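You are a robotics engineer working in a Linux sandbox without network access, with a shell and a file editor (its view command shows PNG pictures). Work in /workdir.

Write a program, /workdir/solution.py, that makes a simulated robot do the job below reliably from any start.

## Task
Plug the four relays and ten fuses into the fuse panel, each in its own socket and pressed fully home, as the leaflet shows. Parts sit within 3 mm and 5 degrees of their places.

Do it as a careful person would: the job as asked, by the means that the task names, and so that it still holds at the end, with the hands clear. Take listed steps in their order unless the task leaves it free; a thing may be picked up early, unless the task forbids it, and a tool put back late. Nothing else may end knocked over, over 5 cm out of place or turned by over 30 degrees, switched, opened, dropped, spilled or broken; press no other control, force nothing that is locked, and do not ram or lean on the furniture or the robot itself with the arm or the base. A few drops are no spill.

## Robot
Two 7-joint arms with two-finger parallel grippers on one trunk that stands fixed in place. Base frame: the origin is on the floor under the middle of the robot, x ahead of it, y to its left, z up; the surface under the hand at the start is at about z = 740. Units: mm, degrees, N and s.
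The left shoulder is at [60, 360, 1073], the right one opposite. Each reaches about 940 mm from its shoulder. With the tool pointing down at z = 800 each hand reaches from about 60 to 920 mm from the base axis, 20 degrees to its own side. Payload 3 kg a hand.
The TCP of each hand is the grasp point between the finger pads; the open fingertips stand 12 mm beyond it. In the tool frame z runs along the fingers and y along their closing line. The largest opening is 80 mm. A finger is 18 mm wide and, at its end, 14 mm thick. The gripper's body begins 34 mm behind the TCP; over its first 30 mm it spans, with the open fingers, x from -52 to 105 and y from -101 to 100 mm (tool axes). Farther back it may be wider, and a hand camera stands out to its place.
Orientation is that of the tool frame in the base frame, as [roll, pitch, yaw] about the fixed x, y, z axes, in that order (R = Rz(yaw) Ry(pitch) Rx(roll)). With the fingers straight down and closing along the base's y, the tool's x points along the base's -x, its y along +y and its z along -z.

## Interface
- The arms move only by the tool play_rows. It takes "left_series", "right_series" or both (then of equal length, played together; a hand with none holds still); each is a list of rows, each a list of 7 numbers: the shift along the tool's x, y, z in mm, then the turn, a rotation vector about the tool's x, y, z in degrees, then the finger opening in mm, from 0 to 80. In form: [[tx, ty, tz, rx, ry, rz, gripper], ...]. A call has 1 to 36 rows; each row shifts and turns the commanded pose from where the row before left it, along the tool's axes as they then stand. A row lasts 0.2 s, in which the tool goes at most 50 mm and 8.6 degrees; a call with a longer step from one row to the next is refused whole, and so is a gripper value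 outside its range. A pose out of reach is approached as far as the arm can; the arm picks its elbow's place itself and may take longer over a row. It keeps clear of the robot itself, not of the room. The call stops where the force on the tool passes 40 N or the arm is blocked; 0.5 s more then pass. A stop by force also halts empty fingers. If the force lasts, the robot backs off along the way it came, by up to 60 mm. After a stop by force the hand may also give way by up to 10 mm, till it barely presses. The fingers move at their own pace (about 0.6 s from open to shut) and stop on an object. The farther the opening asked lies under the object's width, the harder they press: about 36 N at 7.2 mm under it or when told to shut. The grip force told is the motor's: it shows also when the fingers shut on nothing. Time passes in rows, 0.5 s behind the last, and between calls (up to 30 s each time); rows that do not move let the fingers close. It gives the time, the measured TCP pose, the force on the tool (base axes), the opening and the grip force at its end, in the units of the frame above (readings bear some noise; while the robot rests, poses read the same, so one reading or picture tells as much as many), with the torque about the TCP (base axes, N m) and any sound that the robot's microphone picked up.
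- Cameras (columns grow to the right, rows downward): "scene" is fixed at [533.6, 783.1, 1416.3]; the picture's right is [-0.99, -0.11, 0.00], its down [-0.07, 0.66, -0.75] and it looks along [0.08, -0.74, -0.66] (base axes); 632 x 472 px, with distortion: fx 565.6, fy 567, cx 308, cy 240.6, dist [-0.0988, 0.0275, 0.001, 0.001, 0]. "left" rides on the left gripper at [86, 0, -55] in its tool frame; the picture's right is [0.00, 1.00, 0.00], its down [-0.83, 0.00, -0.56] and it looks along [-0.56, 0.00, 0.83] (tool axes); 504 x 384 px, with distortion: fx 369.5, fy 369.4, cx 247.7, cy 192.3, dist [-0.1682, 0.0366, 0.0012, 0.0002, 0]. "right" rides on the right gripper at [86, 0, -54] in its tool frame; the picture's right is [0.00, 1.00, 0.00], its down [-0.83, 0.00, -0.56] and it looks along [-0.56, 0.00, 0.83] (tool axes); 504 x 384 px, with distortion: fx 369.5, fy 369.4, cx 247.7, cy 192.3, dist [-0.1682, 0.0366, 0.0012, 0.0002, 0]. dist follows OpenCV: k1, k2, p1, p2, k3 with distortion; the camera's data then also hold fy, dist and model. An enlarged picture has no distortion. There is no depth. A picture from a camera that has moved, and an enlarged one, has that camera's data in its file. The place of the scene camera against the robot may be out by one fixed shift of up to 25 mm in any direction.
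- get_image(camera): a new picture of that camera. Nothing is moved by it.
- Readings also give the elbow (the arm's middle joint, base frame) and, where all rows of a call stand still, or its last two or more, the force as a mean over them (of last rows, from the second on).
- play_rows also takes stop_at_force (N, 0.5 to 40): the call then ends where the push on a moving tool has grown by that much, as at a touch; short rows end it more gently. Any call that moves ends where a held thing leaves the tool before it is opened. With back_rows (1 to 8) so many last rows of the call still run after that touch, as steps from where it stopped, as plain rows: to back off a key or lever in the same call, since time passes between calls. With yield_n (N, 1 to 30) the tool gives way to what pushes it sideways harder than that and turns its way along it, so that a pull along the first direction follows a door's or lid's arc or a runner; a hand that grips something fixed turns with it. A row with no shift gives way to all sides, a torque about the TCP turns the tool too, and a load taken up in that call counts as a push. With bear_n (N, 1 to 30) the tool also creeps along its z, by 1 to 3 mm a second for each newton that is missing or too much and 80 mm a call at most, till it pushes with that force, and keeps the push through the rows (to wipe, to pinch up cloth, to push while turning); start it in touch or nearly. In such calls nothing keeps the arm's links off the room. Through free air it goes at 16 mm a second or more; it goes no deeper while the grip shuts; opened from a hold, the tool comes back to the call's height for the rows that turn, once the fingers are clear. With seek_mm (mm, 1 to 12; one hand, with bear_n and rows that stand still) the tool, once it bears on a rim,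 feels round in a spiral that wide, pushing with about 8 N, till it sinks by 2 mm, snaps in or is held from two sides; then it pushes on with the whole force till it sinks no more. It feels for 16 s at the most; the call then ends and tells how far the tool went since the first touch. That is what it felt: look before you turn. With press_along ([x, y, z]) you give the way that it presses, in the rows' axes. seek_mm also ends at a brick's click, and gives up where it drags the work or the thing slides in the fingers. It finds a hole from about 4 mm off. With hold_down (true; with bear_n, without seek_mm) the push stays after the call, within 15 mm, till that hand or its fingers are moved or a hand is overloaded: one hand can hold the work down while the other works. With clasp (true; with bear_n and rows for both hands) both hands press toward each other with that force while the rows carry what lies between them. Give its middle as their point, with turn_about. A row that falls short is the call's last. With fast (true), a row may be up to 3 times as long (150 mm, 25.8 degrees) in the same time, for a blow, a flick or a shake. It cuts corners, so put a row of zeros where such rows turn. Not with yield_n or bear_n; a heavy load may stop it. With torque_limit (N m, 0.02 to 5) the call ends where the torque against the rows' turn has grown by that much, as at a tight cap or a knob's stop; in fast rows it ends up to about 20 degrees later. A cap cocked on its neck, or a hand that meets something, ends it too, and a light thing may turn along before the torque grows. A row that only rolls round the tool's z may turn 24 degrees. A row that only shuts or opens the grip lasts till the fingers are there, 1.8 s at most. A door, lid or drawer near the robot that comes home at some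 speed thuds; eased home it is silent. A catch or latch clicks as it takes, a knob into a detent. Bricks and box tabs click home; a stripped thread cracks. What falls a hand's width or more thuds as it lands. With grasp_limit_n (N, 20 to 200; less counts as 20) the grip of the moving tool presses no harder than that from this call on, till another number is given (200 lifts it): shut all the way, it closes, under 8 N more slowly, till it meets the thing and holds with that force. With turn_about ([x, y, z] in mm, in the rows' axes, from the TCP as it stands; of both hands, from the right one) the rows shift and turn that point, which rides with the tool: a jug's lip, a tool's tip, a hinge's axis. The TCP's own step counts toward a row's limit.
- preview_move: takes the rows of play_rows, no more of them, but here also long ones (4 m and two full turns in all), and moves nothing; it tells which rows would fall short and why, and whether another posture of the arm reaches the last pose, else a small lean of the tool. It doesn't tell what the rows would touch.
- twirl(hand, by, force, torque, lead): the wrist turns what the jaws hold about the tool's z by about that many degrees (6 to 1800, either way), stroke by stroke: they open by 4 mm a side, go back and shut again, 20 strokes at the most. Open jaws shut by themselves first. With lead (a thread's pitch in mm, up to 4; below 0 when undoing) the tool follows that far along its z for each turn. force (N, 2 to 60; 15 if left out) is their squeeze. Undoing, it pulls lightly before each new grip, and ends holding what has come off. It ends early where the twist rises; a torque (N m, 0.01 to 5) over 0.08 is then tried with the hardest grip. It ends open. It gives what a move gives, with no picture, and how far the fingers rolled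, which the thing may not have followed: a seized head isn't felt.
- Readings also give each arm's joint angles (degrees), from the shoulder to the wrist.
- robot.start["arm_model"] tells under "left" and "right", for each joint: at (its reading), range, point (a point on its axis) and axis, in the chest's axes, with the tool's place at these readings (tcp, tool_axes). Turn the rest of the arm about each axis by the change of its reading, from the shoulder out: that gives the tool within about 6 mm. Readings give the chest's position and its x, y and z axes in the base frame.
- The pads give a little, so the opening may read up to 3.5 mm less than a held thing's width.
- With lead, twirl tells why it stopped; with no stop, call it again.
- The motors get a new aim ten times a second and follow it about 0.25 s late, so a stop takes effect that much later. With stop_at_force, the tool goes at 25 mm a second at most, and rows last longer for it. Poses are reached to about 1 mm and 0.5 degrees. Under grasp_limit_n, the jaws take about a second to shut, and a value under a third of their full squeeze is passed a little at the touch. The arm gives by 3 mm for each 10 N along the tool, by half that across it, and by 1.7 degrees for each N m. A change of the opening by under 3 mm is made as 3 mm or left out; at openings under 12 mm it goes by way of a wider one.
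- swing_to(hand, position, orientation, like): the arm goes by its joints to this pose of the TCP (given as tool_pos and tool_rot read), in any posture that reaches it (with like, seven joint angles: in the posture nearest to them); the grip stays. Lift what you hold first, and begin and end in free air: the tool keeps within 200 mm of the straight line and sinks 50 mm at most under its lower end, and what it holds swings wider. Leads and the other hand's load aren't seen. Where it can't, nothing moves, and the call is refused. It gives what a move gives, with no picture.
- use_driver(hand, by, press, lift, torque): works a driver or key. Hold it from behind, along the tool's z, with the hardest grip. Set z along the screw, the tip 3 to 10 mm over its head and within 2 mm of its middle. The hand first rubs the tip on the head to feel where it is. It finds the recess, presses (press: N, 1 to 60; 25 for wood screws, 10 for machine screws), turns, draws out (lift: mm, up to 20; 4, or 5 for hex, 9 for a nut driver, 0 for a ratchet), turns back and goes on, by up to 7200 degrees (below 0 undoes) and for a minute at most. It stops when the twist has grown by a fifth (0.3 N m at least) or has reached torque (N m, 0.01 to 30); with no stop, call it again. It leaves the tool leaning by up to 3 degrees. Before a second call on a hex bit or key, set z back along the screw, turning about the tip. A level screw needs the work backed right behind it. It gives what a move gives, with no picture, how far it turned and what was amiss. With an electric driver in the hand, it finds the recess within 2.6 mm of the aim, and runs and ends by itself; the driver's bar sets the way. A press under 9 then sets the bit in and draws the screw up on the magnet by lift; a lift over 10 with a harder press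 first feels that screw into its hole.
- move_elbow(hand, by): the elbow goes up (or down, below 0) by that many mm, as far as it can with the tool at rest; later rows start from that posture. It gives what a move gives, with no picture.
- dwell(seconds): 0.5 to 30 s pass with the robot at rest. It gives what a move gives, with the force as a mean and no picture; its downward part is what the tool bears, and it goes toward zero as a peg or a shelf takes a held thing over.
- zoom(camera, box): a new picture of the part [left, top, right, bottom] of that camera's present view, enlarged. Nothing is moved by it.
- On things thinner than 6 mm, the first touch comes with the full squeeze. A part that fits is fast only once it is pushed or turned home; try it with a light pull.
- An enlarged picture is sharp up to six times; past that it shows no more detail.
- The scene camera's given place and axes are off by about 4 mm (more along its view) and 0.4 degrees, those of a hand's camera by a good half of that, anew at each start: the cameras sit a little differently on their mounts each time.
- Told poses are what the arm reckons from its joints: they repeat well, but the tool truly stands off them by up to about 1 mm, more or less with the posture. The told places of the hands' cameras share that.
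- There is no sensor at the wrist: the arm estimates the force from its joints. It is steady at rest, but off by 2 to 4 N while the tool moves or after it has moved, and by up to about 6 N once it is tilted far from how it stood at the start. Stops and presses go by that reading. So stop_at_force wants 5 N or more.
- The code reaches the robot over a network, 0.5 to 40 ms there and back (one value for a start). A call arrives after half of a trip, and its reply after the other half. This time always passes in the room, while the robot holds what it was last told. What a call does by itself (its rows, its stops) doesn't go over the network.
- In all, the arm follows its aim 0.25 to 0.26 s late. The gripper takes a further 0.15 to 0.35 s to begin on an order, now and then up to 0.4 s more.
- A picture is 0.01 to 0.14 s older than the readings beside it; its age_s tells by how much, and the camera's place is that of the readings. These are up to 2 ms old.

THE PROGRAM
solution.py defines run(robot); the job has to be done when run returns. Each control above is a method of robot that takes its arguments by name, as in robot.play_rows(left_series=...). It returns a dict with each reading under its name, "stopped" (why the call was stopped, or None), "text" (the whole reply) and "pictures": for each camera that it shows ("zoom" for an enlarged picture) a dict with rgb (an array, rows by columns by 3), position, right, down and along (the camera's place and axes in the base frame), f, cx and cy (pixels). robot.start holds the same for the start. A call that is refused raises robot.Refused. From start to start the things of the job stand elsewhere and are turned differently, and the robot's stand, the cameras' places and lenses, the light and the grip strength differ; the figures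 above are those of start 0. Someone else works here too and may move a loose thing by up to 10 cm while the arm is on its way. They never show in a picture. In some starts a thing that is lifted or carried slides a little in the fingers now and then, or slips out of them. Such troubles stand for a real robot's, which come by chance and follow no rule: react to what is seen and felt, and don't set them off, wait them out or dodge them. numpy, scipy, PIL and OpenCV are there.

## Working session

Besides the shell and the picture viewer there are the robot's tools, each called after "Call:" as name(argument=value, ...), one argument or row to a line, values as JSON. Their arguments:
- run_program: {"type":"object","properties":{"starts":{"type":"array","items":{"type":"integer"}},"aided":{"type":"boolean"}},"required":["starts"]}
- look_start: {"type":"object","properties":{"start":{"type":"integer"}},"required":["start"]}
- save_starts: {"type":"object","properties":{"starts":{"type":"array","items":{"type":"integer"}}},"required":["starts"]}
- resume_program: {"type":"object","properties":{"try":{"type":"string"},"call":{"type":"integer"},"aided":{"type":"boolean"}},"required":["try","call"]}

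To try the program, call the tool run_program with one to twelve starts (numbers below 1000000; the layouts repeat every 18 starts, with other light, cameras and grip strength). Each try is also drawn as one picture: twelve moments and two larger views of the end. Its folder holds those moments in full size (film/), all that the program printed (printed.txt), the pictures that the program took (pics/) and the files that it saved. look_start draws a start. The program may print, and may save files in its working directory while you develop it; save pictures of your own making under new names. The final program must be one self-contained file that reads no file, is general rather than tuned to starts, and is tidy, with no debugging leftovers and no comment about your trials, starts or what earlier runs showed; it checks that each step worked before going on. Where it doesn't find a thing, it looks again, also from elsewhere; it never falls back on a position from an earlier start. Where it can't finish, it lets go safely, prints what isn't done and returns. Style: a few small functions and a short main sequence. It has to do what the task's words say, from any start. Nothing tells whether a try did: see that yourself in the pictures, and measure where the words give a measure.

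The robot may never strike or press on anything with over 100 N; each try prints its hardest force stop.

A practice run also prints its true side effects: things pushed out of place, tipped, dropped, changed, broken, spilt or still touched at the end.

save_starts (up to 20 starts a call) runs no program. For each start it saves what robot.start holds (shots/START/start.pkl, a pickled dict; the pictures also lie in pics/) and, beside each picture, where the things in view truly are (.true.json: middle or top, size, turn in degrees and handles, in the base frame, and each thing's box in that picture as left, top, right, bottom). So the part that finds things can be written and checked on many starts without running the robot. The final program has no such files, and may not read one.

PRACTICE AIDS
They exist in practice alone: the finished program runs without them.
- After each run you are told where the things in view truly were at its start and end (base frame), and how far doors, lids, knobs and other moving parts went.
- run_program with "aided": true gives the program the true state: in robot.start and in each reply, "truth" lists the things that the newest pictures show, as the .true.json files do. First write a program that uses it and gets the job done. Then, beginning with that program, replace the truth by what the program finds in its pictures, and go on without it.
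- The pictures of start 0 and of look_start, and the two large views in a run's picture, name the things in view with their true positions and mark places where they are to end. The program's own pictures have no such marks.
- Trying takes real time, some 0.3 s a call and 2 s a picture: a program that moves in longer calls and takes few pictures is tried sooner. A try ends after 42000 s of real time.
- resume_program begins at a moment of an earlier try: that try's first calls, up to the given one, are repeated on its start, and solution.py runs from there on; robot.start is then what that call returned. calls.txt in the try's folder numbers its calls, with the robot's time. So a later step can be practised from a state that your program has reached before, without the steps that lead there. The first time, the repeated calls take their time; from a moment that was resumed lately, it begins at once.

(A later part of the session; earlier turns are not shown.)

```bash
cd /workdir; cat src/d_locate.py src/f_arm.py
```

```text
# ---------------------------------------------------------------- a part's pose from close pictures

class Clues:
    """Small maps of a view: edge strength in eight directions, then likeness to the part's colour and to metal."""

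    PAD = 40

    def __init__(self, view, part, near, blockers, fineness):
        self.view, self.shape, self.blockers = view, part.shape, blockers
        self.zoom = min(1.0, fineness / view.scale(near))
        down, right = np.gradient(self.shrunk(view.tone), axis=(0, 1))
        total = np.sqrt((down ** 2 + right ** 2).sum(2)) + 1e-6
        maps = []
        for angle in np.arange(8) * np.pi / 8:
            across = norm(right * np.cos(angle) + down * np.sin(angle), axis=2)
            maps.append(cv2.GaussianBlur(np.tanh(across / 0.06) * (across / total) ** 6, (0, 0), 0.6))
        maps += [self.shrunk(likeness(view, colour)) for colour in (part.colour, "metal")]
        self.maps = np.pad(np.float32(maps), [(0, 0), (self.PAD,) * 2, (self.PAD,) * 2])

    def shrunk(self, image):
        return cv2.resize(image, None, fx=self.zoom, fy=self.zoom, interpolation=cv2.INTER_AREA)

    def scores(self, pose, offsets):
        """How well the maps bear out the part at this pose, moved by each of the offsets."""
        points, normals, contour, metal = outline(self.shape, pose, self.view, self.blockers)
        middle = apply(pose, self.shape.middle)
        pixels, outward = self.view.project(points), normals * self.view.scale(middle)
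        rim, pins = contour & ~metal, contour & metal
        ways = np.round(np.arctan2(normals[:, 1], normals[:, 0]) / (np.pi / 8)).astype(int) % 8
        probes = [(rim, 0, ways, 1.0), (pins, 0, ways, 0.7), (~contour, 0, ways, 0.3), (rim, -1.2, 8, 0.6), (rim, 1.2, 8, -0.5),
                  (pins, -0.4, 9, 0.3), (pins, 1.0, 9, -0.3)]
        spots = np.vstack([(pixels + out * outward)[which] for which, out, _, _ in probes])
        layers = np.concatenate([np.broadcast_to(layer, len(pixels))[which] for which, _, layer, _ in probes])
        weights = np.concatenate([np.full(which.sum(), weight, np.float32) for which, _, _, weight in probes])
        moves = np.round((self.view.project(middle + offsets) - self.view.project(middle)) * self.zoom).astype(int)
        moves, back = np.unique(np.clip(moves, 9 - self.PAD, self.PAD - 9) @ [1, self.maps.shape[2]], return_inverse=True)
        x, y = (np.round((spots + 0.5) * self.zoom - 0.5).astype(int) + self.PAD).T
        cells = np.ravel_multi_index((layers, y, x), self.maps.shape, mode="clip")
        found = weights @ self.maps.take(cells[:, None] + moves, mode="clip") - 0.4 * weights[layers < 8].sum()
        return found[back] / self.shape.rim


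def lying(shape, tilt=0):
    """The poses of a part on the level z = 0 with its middle over the origin: on its sides (tilted so far), its head, its pins."""
    sides = [turn(y=90 + tilt) @ turn(z=roll) for roll in (90, 0, 270, 180)[:4 // len(shape.turns)]]
    rests = [rest @ shift(*-shape.middle) for rest in sides + [turn(x=180), np.eye(4)]]
    return [shift(z=-lowest(shape, rest)) @ rest for rest in rests]


def lowest(shape, pose):
    return min((b.pose[2, 3] - np.abs(b.pose[2, :3]) @ b.half) for b in placed(pose, shape.boxes))


def turned(pose, middle, rotation):
    """A part's pose, turned about its middle by a rotation vector of the base frame."""
    point = apply(pose, middle)
    return shift(*point) @ turn(*rotation) @ shift(*-point) @ pose


def locate(part, views, foot, floor, blockers):
    """The pose of a part that lies about the point foot: its score, the share of its contour that is seen, and the pose."""
    shape, step = part.shape, part.shape.radius / 16
    coarse, fine = ([Clues(view, part, foot, blockers, fineness) for view in views] for fineness in (1.1 / step, 2.5))
    play = level_grid(np.zeros(3), 1.2, 0.4).reshape(-1, 3)

    def likeliest(poses, reach, rises):
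        offsets = (level_grid(np.zeros(3), reach * step, step)[..., None, :] + np.outer(rises, UP)).reshape(-1, 3)
        scores = np.array([sum(clues.scores(pose, offsets) for clues in coarse) for pose in poses]) - 0.002 * np.abs(offsets[:, 2])
        return [shift(*offsets[scores[k].argmax()]) @ poses[k] for k in np.argsort(-scores.max(1))[:6]]

    def refined(guess, tilt):
        pose, share = fit_part(shape, views, guess, blockers, (3, 3, 1.5, tilt, tilt, 6))
        leaning = np.abs(pose[2, :3]).max() < 0.999
        return np.mean([clues.scores(pose, play).max() for clues in fine]) - 0.06 * leaning, share, pose

    rests = [shift(*foot) @ turn(z=yaw) @ rest for rest in lying(shape) for yaw in range(0, 360, 9)]
    rests = likeliest(rests, 13, [rise for rise in (-6, -3, 0, 3, 6) if foot[2] + rise > floor - 1])
    fits = [refined(guess, tilt) for guess in rests for tilt in (0.02, 5)]
    best = max(fits, key=lambda found: found[0])[2]
    twins = [best @ shift(*shape.middle) @ turn(*flip) @ turn(z=roll) @ shift(*-shape.middle)
             for flip in ((0, 0, 0), (180, 0, 0)) for roll in (0, 90, 180, 270)[:1 if len(shape.turns) > 1 else 4]]
    leans = [turn(z=way)[:3, 0] * angle for way in range(0, 360, 45) for angle in (12, 25)]
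    leaning = likeliest([turned(twin, shape.middle, lean) for twin in twins for lean in leans], 3, (-3, -1.5, 0, 1.5, 3))
    fits += [refined(guess, tilt) for guess in twins for tilt in (0.02, 5)] + [refined(guess, 5) for guess in leaning]
    return max(fits, key=lambda found: found[0])


def relocate(part, view, pose, blockers, reach, turns):
    """A part's pose by one view, on the level of an expected pose and within reach of it or of its turned twins."""
    middle = apply(pose, part.shape.middle)
    clues = Clues(view, part, middle, blockers, 25 / reach)
    offsets = level_grid(np.zeros(3), reach, reach / 25).reshape(-1, 3)
    guesses = []
    for rotation in turns:
        guess = turned(pose, part.shape.middle, rotation)
        scores = clues.scores(guess, offsets) - 0.004 * norm(offsets, axis=1) - 0.002 * norm(rotation)
        guesses.append((scores.max(), shift(*offsets[scores.argmax()]) @ guess))
    return max(guesses, key=lambda guess: guess[0])[::-1]


# ---------------------------------------------------------------- the arms

def ball_grid(xs, ys, zs, radius):
    return np.array([(*p, radius) for p in itertools.product(xs, ys, zs)], float)


# Balls (x, y, z, radius) that fill the gripper's body, its block, its camera and the wrist.
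HAND = np.vstack([ball_grid((-9, 9), np.linspace(-91, 91, 11), (-45, -60, -85), 11),
                  ball_grid((-46, -34), (-12, 0, 12), (-51, -63, -75), 7),
                  ball_grid((89,), (-6, 6), (-65,), 18), ball_grid((45, 65), (0,), (-85,), 14),
                  ball_grid((0,), (0,), (-135, -170), 46), ball_grid((0,), (-75, 75), (-120,), 28)])
FINGER = np.vstack([ball_grid((-7, -2.4, 2.4, 7), (2, 7, 12.4), (9, 4, -3), 2), ball_grid((-5, 0, 5), (2, 7, 12.4), (10,), 2),
                    ball_grid((-5, 5), (13,), (-11,), 5), ball_grid((-5, 5), (20,), (-20, -30), 6.5)])
SEEDS = np.array([[a, 25, -a / 3, 110, b, 60, c] for a, b in ((10, 0), (60, 20), (50, -125), (10, 120))
                  for c in (-160, -50, 70)], float)
HOME = np.array([-9, -28, 0, 140, 0, 68, -9], float)


def finger_balls(opening):
    one = FINGER + [0, opening / 2, 0, 0]
    return np.vstack([one, one * [1, -1, 1, 1]])


def room(tools, balls, boxes):
    """For each tool pose, the least distance of the balls that ride with it from the boxes."""
    points = balls[:, :3] @ tools[:, :3, :3].transpose(0, 2, 1) + tools[:, None, :3, 3]
    return (gap(points, boxes) - balls[:, 3]).min(1)


class Arm:
    """An arm with gripper and camera: aim is its commanded pose, pose the measured one, hold that of a part in the tool frame."""

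    def __init__(self, robot, hand):
        self.robot, self.hand, self.chain = robot, hand, Chain(robot.start, hand)
        self.side = 1 if hand == "left" else -1
        self.read(robot.start)
        self.aim, self.opening, self.hold = self.pose, 80.0, None
        self.optics = robot.start["pictures"][hand]
        self.lens, self.cast = inv(self.pose) @ camera_pose(self.optics), np.zeros(2)

    def read(self, reply):
        self.pose = shift(*reply[self.hand + "_tool_pos"])
        self.pose[:3, :3] = Rotation.from_euler("xyz", reply[self.hand + "_tool_rot"], degrees=True).as_matrix()
        self.joints = np.array(reply[self.hand + "_joint angles"])
        self.force = np.array(reply[self.hand + "_contact_force"])
        self.width, self.stopped = reply[self.hand + "_grip_width"], reply["stopped"]
        self.heard = reply.get("heard")

    def rows(self, goal, step):
        """Rows that take the aim to the goal; the robot reads them in tenths."""
        start, change = self.aim, untwist(inv(self.aim) @ goal)
        count = max(1, int(np.ceil(max(norm(change[:3]) / step, norm(change[3:]) / min(8, step)))))
        for k in range(1, count + 1):
            row = np.round(untwist(inv(self.aim) @ start @ twist(change * k / count)), 1)
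            self.aim = self.aim @ twist(row)
            yield [*row.tolist(), self.opening]

    def line(self, *goals, step=30.0, **options):
        """Straight moves through the goals; False where a force stopped them."""
        way = unit(goals[-1][:3, 3] - ((self.aim,) + goals)[-2][:3, 3])
        rows = [row for goal in goals for row in self.rows(goal, step)]
        for first in range(0, len(rows), 36):
            self.read(self.robot.play_rows(**{self.hand + "_series": rows[first:first + 36]}, **options))
            if self.stopped:
                self.aim = shift(*way * ((self.pose[:3, 3] - self.aim[:3, 3]) @ way)) @ self.aim
                break
        off = untwist(inv(self.aim) @ self.pose)
        if norm(off[:3]) > 3 + 1.2 * norm(self.force) or norm(off[3:]) > 4 + 0.2 * norm(self.force):
            self.aim = self.pose
        return not self.stopped

    def grip(self, opening):
        self.opening = float(np.clip(opening, 0, 80))
        self.line(self.aim)

    def touch(self, goal, force=6.0, step=2.0):
        """Feel toward the goal; True where something was met."""
        return not self.line(goal, step=step, stop_at_force=force)

    def room(self, joints, boxes):
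        """For each posture, the least distance of the arm's links and the gripper's body from the boxes."""
        points, _, tools = self.chain.forward(joints)
        links = np.stack([points[:, 3] + t * (points[:, 4] - points[:, 3]) for t in (0, 0.35, 0.7, 1)]
                         + [points[:, 6] - 110 * tools[:, :3, 2]], 1)
        arm = (gap(links, boxes) - [85, 70, 75, 90, 62]).min(1)
        return np.minimum(arm, room(tools, HAND, boxes))

    def postures(self, goals, boxes):
        """The easiest posture for each goal that keeps the arm off the boxes, and its cost."""
        seeds = np.vstack([SEEDS, self.joints])
        joints, cost = self.chain.solve(np.repeat(goals, len(seeds), 0), np.tile(seeds, (len(goals), 1)))
        fine = np.isfinite(cost)
        if fine.any():
            cost[fine] += np.where(self.room(joints[fine], boxes) > 2, 0, np.inf)
        cost = (cost + np.abs(joints - self.joints).max(1) / 300).reshape(len(goals), -1)
        best = cost.argmin(1)
        return joints.reshape(len(goals), -1, 7)[np.arange(len(goals)), best], cost.min(1)

    def clear(self, start, end, boxes):
        """Whether the joints can go straight from one posture to the other."""
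        joints = np.linspace(start, end, 8 + int(np.abs(end - start).max() / 3))
        tips = np.vstack([finger_balls(self.opening)[::3], [0, 0, 15, 22 * (self.hold is not None)]])
        free = np.minimum(self.room(joints, boxes), room(self.chain.forward(joints)[2], tips, boxes))
        return free.min() > min(25, free[[0, -1]].min() - 3)

    def route(self, joints, boxes):
        """The postures by way of which the arm gets to this one, rising where it has to."""
        ends = np.array([self.joints, joints])
        ways = [[]]
        for rise in (50, 120, 220):
            raised, cost = self.chain.solve(shift(-rise / 2, 0, rise) @ self.chain.forward(ends)[2], ends)
            raised = list(raised[np.isfinite(cost)])
            ways += [[one] for one in raised] + [raised]
        for way in ways + [[HOME], raised[:1] + [HOME] + raised[1:]]:
            path = [self.joints, *way, joints]
            if all(self.clear(a, b, boxes) for a, b in zip(path, path[1:])):
                return path[1:]
        raise Trouble("no free way for the arm")

    def swing(self, joints, goal=None):
        """One move by the joints: in halves where the tool would stray far from a straight line, by rows where it is refused."""
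        tools = self.chain.forward(np.linspace(self.joints, joints, 9))[2]
        stray = tools[:, :3, 3] - np.linspace(tools[0, :3, 3], tools[-1, :3, 3], 9)
        if norm(stray, axis=1).max() > 140 or tools[:, 2, 3].min() < tools[[0, -1], 2, 3].min() - 30:
            self.swing((self.joints + joints) / 2)
            return self.swing(joints, goal)
        goal = tools[-1] if goal is None else goal
        angles = Rotation.from_matrix(goal[:3, :3]).as_euler("xyz", degrees=True)
        try:
            self.read(self.robot.swing_to(hand=self.hand, position=goal[:3, 3].tolist(), orientation=angles.tolist(),
                                          like=joints.tolist()))
            self.aim = self.pose if self.stopped else goal
        except self.robot.Refused as e:
            log("REFUSED", self.hand, str(e), self.joints, joints, untwist(self.pose), untwist(goal))
            self.line(*tools[1:-1], goal)
            log("  after", self.joints, untwist(inv(goal) @ self.pose), self.stopped)
        if self.stopped or norm(untwist(inv(goal) @ self.pose)) > 6:
            log("STOPPED", self.hand, self.stopped, self.joints, joints, untwist(self.pose), untwist(goal), self.force)
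            raise Trouble("the arm was stopped on its way")

    def travel(self, joints, boxes, goal=None):
        *way, last = self.route(joints, boxes)
        for posture in way:
            self.swing(posture)
        self.swing(last, goal)

    def go(self, goals, boxes, dislike=0.0):
        """Travel to the easiest of the goals and give its number."""
        joints, cost = self.postures(np.array(goals), boxes)
        best = np.argmin(cost + dislike)
        if not np.isfinite((cost + dislike)[best]):
            raise Trouble("out of reach")
        self.travel(joints[best], boxes, goals[best])
        return best

    def approach(self, start, end, boxes):
        """Travel to a pose in the posture that suits the end of the straight move from there."""
        joints, cost = self.postures(end[None], boxes)
        joints, more = self.chain.solve(start[None], joints, 20)
        if not np.isfinite(cost + more):
            raise Trouble("out of reach")
        self.travel(joints[0], boxes, start)

    def view_from_above(self, point, distance, boxes, yaws=(0, -45, 45, -90, 90, -135, 135, 180), liked=30):
        """Take the camera to where it looks down on the point past the boxes."""
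        choices = list(itertools.product(yaws, (30, 18, 6, -6)))
        goals = np.array([self.eye_on(point, distance, yaw, lean) for yaw, lean in choices])
        around = point + [(x, y, 0) for x in (-14, 0, 14) for y in (-14, 0, 14)]
        covered = np.array([hidden(around, (goal @ self.lens)[:3, 3], boxes).mean() for goal in goals])
        dislike = 6 * covered + np.abs(liked - np.array(choices)[:, 1]) / 20
        dislike[room(goals, finger_balls(self.opening), boxes) < 15] = np.inf
        self.go(goals, boxes, dislike)

    def eye_on(self, point, distance, yaw, lean):
        """The tool pose that has the point in the middle of the picture."""
        tool = hand_pose((0, 0, 0), yaw, lean)
        return shift(*(point - apply(tool @ self.lens, [0, 0, distance]))) @ tool

    def look(self, point=None, span=None):
        """A picture: the whole view, or a span of so many mm round a point."""
        size = np.array(self.optics["rgb"].shape[1::-1], float)
        middle, half = size / 2, size / 2
        if point is not None:
            local = apply(inv(self.pose @ self.lens), point)
            flat = local[:2] / max(local[2], 1)
            bend = 1 + self.optics["dist"][0] * flat @ flat + self.optics["dist"][1] * (flat @ flat) ** 2
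            half = half * np.clip(self.optics["f"] * span / max(local[2], 1) / size[1], 1 / 6, 1)
            middle = np.clip(self.optics["f"] * flat * bend + [self.optics["cx"], self.optics["cy"]], half, size - half)
        frame = np.round(np.r_[middle - half, middle + half]).astype(int).tolist()
        return View(self.robot.zoom(camera=self.hand, box=frame)["pictures"]["zoom"], self)
```

```bash
cd /workdir; cat src/g_plan.py src/h_bench.py
```

```text
# ---------------------------------------------------------------- planning a part's way

Grasps = namedtuple("Grasps", "tools holds widths plays kinds costs")
Plan = namedtuple("Plan", "arm tool hold width play goal")
TIP_GAP = 0.7
TILTS = np.arange(-50, 90, 10)
SLIDES_AND_TILTS = np.array([shift(x) @ turn(y=tilt) @ shift(z=-3) for x in np.arange(-15, 16, 1.5) for tilt in TILTS])


def near(boxes, point, reach):
    return [b for b in boxes if gap(point, [b]) < reach]


def sinking(tools):
    """The direction across the closing line that points down most."""
    return unit(tools[..., :3, 1] * tools[..., 2:3, 1] - UP)


def moved(tools, by):
    tools = tools.copy()
    tools[..., :3, 3] += by
    return tools


def tip_level(tools, opening):
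    """The height of the fingertips' lowest corner."""
    return tools[..., 2, 3] + 12 * tools[..., 2, 2] - np.abs(tools[..., 2, :2]) @ [9, opening / 2 + 14.5]


def covered(tools, points, margin):
    """For each tool pose, the share of the points that lie between the pads, by a margin."""
    local = (points - tools[:, None, :3, 3]) @ tools[:, :3, :3]
    return np.clip(9.5 - margin - np.abs(local[..., ::2] - [0, 3]), 0, 1).prod(2).mean(1)


def pad_grasps(shape, pose, axis, sign, askew):
    """Tool poses that close about along one axis of a part: with the width, their tilts and how well the pads hold."""
    size = np.array([shape.width, shape.thickness, shape.height])
    width = size[axis] + shape.pin * (axis == 2)
    level = shift(*apply(pose, shape.middle - UP * (width - size[axis]) / 2))
    level[:3, 1] = turn(z=askew)[:3, :3] @ pose[:3, axis] * sign
    level[:3, 2] = sinking(level)
    level[:3, 0] = np.cross(level[:3, 1], level[:3, 2])
    tools = level @ SLIDES_AND_TILTS
    short = np.maximum(lowest(shape, pose) + TIP_GAP - tip_level(tools, width + 6), 0) / -level[2, 2]
    tools = np.vstack([moved(tools, -level[:3, 2] * (short[:, None] + rise)) for rise in (0, 1.5, 3, 6)])
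    face = [np.linspace(0.5 - long / 2, long / 2 - 0.5, 9) if k != axis else [0] for k, long in enumerate(size)]
    area = covered(tools, apply(pose, shape.middle + list(itertools.product(*face))), 0) * size.prod() / size[axis]
    firm = area / min(0.7 * shape.height * shape.thickness, 220)
    if axis == 2:
        tips = [b.pose[:3, 3] + b.half * [t, t, -1] for b in shape.pins for t in np.linspace(-1, 1, 5)]
        firm = np.minimum(firm, 1.3 * covered(tools, apply(pose, tips), 1))
    return tools, width, np.resize(TILTS, len(tools)), firm


def finger_room(tools, widths, plays, boxes):
    """How far the fingers, shut or open by their play, stay from the boxes just before they are at each pose."""
    least = np.full(len(tools), 2.6)
    for side, out, back in itertools.product((-1, 1), (widths / 2, widths / 2 + plays), (2, 12)):
        finger = moved(tools, tools[:, :3, 1] * side * np.reshape(out, (-1, 1)) - sinking(tools) * back)
        least = np.minimum(least, room(finger, FINGER * [1, side, 1, 1], boxes))
    return least


def grasps(shape, pose, boxes, askews, shunned=()):
    """The grasps of a part that keep the hand off the boxes, the best first. A part that lies askew turns as the fingers shut."""
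    found = []
    for axis, sign, askew in itertools.product(np.flatnonzero(np.abs(pose[2, :3]) < 0.6), (1, -1), askews):
        tools, width, tilts, firm = pad_grasps(shape, pose, axis, sign, askew)
        holds = inv(tools) @ turned(pose, shape.middle, askew * UP)
        left = firm > 0.35
        for tool in shunned:
            left &= norm((tools - tool)[:, :3] * [1, 1, 1, 0.02], axis=(1, 2)) > 0.4
        left[left] = room(tools[left], HAND, near(boxes, pose[:3, 3], 200)) > 2
        weak = 3 * np.maximum(1 - firm, 0) - 0.1 * firm + (0, shape is not RELAY, 1.5)[axis] + abs(askew) / 10
        for slack in (4.5, 2.5):
            numbers, play = np.flatnonzero(left), slack + 9 * np.sin(np.radians(abs(askew)))
            free = finger_room(tools[left], width, play, near(boxes, pose[:3, 3], 90))
            found += [(tools[k], holds[k], width, play, 1000 * (2 * axis + (sign > 0)) + tilts[k], weak[k] + 1.5 * (2.6 - f) + (slack < 4))
                      for k, f in zip(numbers, free) if f > 0.9]
            left[left] = free < 2.6
    return Grasps(*map(np.array, zip(*sorted(found, key=lambda grasp: grasp[-1])))) if found else None


def stages(shape, panel, boxes):
    """Poses along the panel's front edge, head outward, where a level hand has room to take the part again."""
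    found = []
    for y in np.arange(-98, 99, 14):
        pose = panel @ shift(PANEL_EDGE + 5 + shape.height, y, shape.thickness / 2) @ turn(y=-90)
        level = panel @ hand_pose((PANEL_EDGE + 5, y, max(12, shape.thickness / 2)), 180, 80)
        corners = apply(pose, list(itertools.product((0, 9), np.linspace(-1, 1, 9) * shape.width / 2, (0, -shape.pin))))
        if gap(corners + 2 * UP, boxes).min() > 1.9:
            cramped = room(np.array([level, moved(level, [-50, 0, 15])]), HAND, boxes).min() < 5
            found += [(pose @ turn(z=roll), 4 * cramped + abs(y + 56) / 100 + 4 * (shape is RELAY and roll != 90))
                      for roll in ((0, 90, 180, 270) if shape is RELAY else (90, 270))]
    return found


def open_spot(panel, boxes):
    """The point of the table in front of the panel that is farthest from everything."""
    spots = apply(panel, level_grid(np.array([-190, 0, -PANEL_HEIGHT]), 120, 10)[8:-8].reshape(-1, 3))
    return spots[np.minimum(gap(spots, [b for b in boxes if b.half.max() < 200]), 90 - norm(spots - spots.mean(0), axis=1) / 20).argmax()]


def firsts(kinds, wanted):
    """The numbers of the first wanted item of each kind."""
    return np.flatnonzero(wanted)[np.unique(kinds[wanted], return_index=True)[1]]


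def pairings(options, goals, boxes, suits):
    """For each kind of grasp, the best grasp and goal that fit together: (cost, the grasp's number, goal)."""
    pairs = {}
    for goal, cost in goals:
        ends = goal @ inv(options.holds)
        numbers = firsts(options.kinds, suits(ends))
        numbers = numbers[room(ends[numbers], HAND, near(boxes, goal[:3, 3], 200)) > 2.5]
        free = finger_room(ends[numbers], options.widths[numbers], 2.5, near(boxes, goal[:3, 3], 90))
        for k in numbers[free > 1]:
            slant = np.arccos(np.clip(-np.array([options.tools[k, 2, 2], ends[k, 2, 2]]), -1, 1))
            pair = cost + options.costs[k] + 0.5 * slant[0] + 2 * slant[1] + goal[2, 2] * max(ends[k, 1, 0], 0), k, goal
            key = options.kinds[k], ends[k, 0, 0] + ends[k, 1, 0] > 0
            pairs[key] = min(pairs.get(key, pair), pair, key=lambda p: p[0])
    return sorted(pairs.values(), key=lambda p: p[0])


def reachable(arms, options, pairs, boxes):
    """The cheapest of the pairs that an arm can carry out; the first arm is liked best."""
    for first in range(0, len(pairs), 24):
        costs, numbers, goals = map(np.array, zip(*pairs[first:first + 24]))
        used, back = np.unique(numbers, return_inverse=True)
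        tools = np.vstack([goals @ inv(options.holds[numbers]), options.tools[used]])
        strains = np.array([arm.postures(tools, boxes)[1] for arm in arms])
        totals = costs + strains[:, :len(costs)] + strains[:, len(costs):][:, back] + [[0], [0.7]]
        if np.isfinite(totals).any():
            arm, best = np.unravel_index(totals.argmin(), totals.shape)
            k = numbers[best]
            return Plan(arms[arm], options.tools[k], options.holds[k], options.widths[k], options.plays[k], goals[best])


def plan_way(arms, part, pose, panel, boxes, shunned):
    """How to take a part to its socket with its pins in the camera's sight, or else to the panel's edge, or else into the open."""
    options = grasps(part.shape, pose, boxes, (0,), shunned)
    if options is None or options.costs[0] > 2.5:
        options = grasps(part.shape, pose, boxes, (0, -10, 10, -20, 20), shunned)
    if options is None:
        return None
    top, spot = panel[2, 3], open_spot(panel, boxes)
    sockets = [(panel @ part.socket @ turn(z=angle), 0) for angle in part.shape.turns]
    rests = lying(part.shape)[:-1] + lying(part.shape, 30)[:-2] + lying(part.shape, -30)[:-2]
    rests = [(shift(*spot) @ turn(z=yaw) @ rest, 8 * rest[2, 2] ** 2 + 4 * abs(rest[2, 0])) for rest in rests for yaw in range(0, 360, 60)]
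    for goals, suits in (
            (sockets, lambda ends: (ends[:, 2, 2] < -0.9) & (ends[:, 2, 0] < 0.1) & (tip_level(ends, 30) > top + 2)),
            (stages(part.shape, panel, boxes), lambda ends: (ends[:, 2, 2] < -0.08) & (tip_level(ends, 30) > top)),
            (rests, lambda ends: (ends[:, 2, 2] < -0.3) & (tip_level(ends, 30) > spot[2] - 1))):
        plan = reachable(arms, options, pairings(options, goals, boxes, suits), boxes)
        if plan:
            return plan


def pressers(arm, top, opening, boxes):
    """The poses that the arm can reach with one fingertip on a point, and how little each is liked."""
    leans = [np.eye(4)] + [turn(*turn(z=way)[:3, 0] * angle) for way in range(0, 360, 45) for angle in (6, 12, 20, 35)]
    tools, dislike = [], []
    for lean, yaw, side in itertools.product(leans, range(0, 360, 15), (-1, 1)):
        tool = shift(*top) @ lean @ hand_pose((0, 0, 0), yaw, 0)
        low = np.clip(-15 * tool[2, :2], -1, 1) * [8, 6]
        for spot in [low] if low.any() else itertools.product((0, -6, 6), (0, -7, 4)):
            tools.append(tool @ shift(-spot[0], -spot[1] - side * (opening / 2 + 7), -12))
            dislike.append(3 * norm(tool[2, :2]) + norm(spot) / 15)
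    tools = np.array(tools)
    stretch = norm(tools[:, :3, 3] - 220 * tools[:, :3, 2] - arm.chain.points[1], axis=1)
    blocked = room(tools, np.vstack([HAND, finger_balls(opening)]), near(boxes, top, 200)) < 1.5
    dislike = np.where(blocked, np.inf, dislike + np.maximum(stretch - 780, 0) / 8)
    best = np.argsort(dislike)[:120]
    dislike = dislike[best] + arm.postures(tools[best], boxes)[1] / 2
    return tools[best][np.isfinite(dislike)], dislike[np.isfinite(dislike)]


def plan_drag(arms, shape, pose, boxes, shunned):
    """How to draw a part to where it has room, with a fingertip on top of it: the arm, its opening, its pose, and the way."""
    middle, points = apply(pose, shape.middle), apply(pose, shape.edges[:, :3])
    arm, nearby = min(arms, key=lambda arm: norm(middle - arm.chain.points[1])), near(boxes, middle, 250)
    standing = [b for b in nearby if b.pose[2, 3] + np.abs(b.pose[2, :3]) @ b.half > points[:, 2].min() + 2]
    ways = np.array([turn(z=angle)[:3, 0] * far for angle in range(0, 360, 15) for far in (40, 80)])
    scrape = gap(points[::5] + np.linspace(0.1, 1, 10)[:, None, None, None] * ways[:, None], standing).min((0, 2))
    costs = (np.maximum(min(gap(points[::5], standing).min(), 2) - scrape, 0) - np.minimum(gap(middle + ways, standing), 60) / 20
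             + np.maximum(norm(middle + ways - arm.chain.points[1], axis=1) - 800, 0) / 10
             + sum(3.0 * (norm((middle + ways - tool[:3, 3])[:, :2], axis=1) < 25) for tool in shunned))
    drags = []
    for opening in (0, 80):
        tools, dislike = pressers(arm, np.r_[middle[:2], points[:, 2].max()], opening, boxes)
        balls, found = np.vstack([HAND, finger_balls(opening)]), 0
        for cost, way in sorted(zip(costs, ways), key=lambda pair: pair[0]):
            free = np.min([room(moved(tools, way * t), balls, nearby) for t in np.linspace(0, 1, 5)], 0)
            totals = dislike + np.where(free > 1, 3 / np.maximum(free, 1), np.inf) + opening / 80
            if np.isfinite(totals).any():
                after, found = grasps(shape, moved(pose, way), boxes, (0,)), found + 1
                drags.append((cost + totals.min() + min(after.costs[0] if after else 4, 4), opening, tools[totals.argmin()], way))
            if found == 4:
                break
    if not drags:
        raise Lost("no hand gets at it")
    return arm, *min(drags, key=lambda drag: drag[0])[1:]


# ---------------------------------------------------------------- what is known of the table

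class Bench:
    """The panel's pose, the boxes that stay, the parts' poses, and the two arms, of which only the first is at work."""

    def __init__(self, robot):
        self.arms = [Arm(robot, "right"), Arm(robot, "left")]
        self.panel, self.fixed, self.poses, self.home = None, [], {}, set()

    def place(self, panel, others):
        self.panel, self.fixed = panel, placed(panel, HOUSING + PLATE + BOLTS + CABLE + TABLE + WALLS) + others

    def loose(self):
        return [part for part in PARTS if part.name in self.poses and part.name not in self.home]

    def missing(self):
        return [part for part in PARTS if part.name not in self.poses]

    def boxes(self, but=None):
        """All that is in the way, except for one part."""
        others = [part for part in PARTS if part is not but and part.name in self.poses]
        return sum((placed(self.poses[part.name], part.shape.boxes) for part in others), self.fixed)

    def use(self, arm):
        if arm is not self.arms[0]:
            self.arms[0].travel(HOME, self.boxes())
            self.arms.reverse()
        return arm

    def arm_for(self, point):
        return self.use(max(self.arms, key=lambda arm: arm.side * point[1] + 60 * (arm is self.arms[0])))

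    def ground(self, points):
        """The points, each put on the highest level top that is under it."""
        levels = np.full(points.shape[:-1], self.panel[2, 3] - PANEL_HEIGHT)
        for b in self.fixed:
            top = b.pose[2, 3] + b.half[2]
            if b.half[:2].min() > 30 and top < self.panel[2, 3] + 1:
                over = (np.abs((points - b.pose[:3, 3]) @ b.pose[:3, :2]) < b.half[:2]).all(-1)
                levels = np.maximum(levels, top * over)
        return np.concatenate([points[..., :2], levels[..., None]], -1)


def settled(shape, pose, boxes):
    """A pose that is nearly level, set exactly level on what is under it."""
    axis = np.abs(pose[2, :3]).argmax()
    if abs(pose[2, axis]) < 0.997:
        return pose
    pose = turned(pose, shape.middle, np.degrees(np.cross(pose[:3, axis] * np.sign(pose[2, axis]), UP)))
    under = near(boxes, apply(pose, shape.middle), shape.radius)
    tops = np.array([b.pose[2, 3] + b.half[2] for b in under] + [0.0]) - lowest(shape, pose)
    drop = tops[np.abs(tops).argmin()]
    return shift(z=drop) @ pose if abs(drop) < 3 else pose
```

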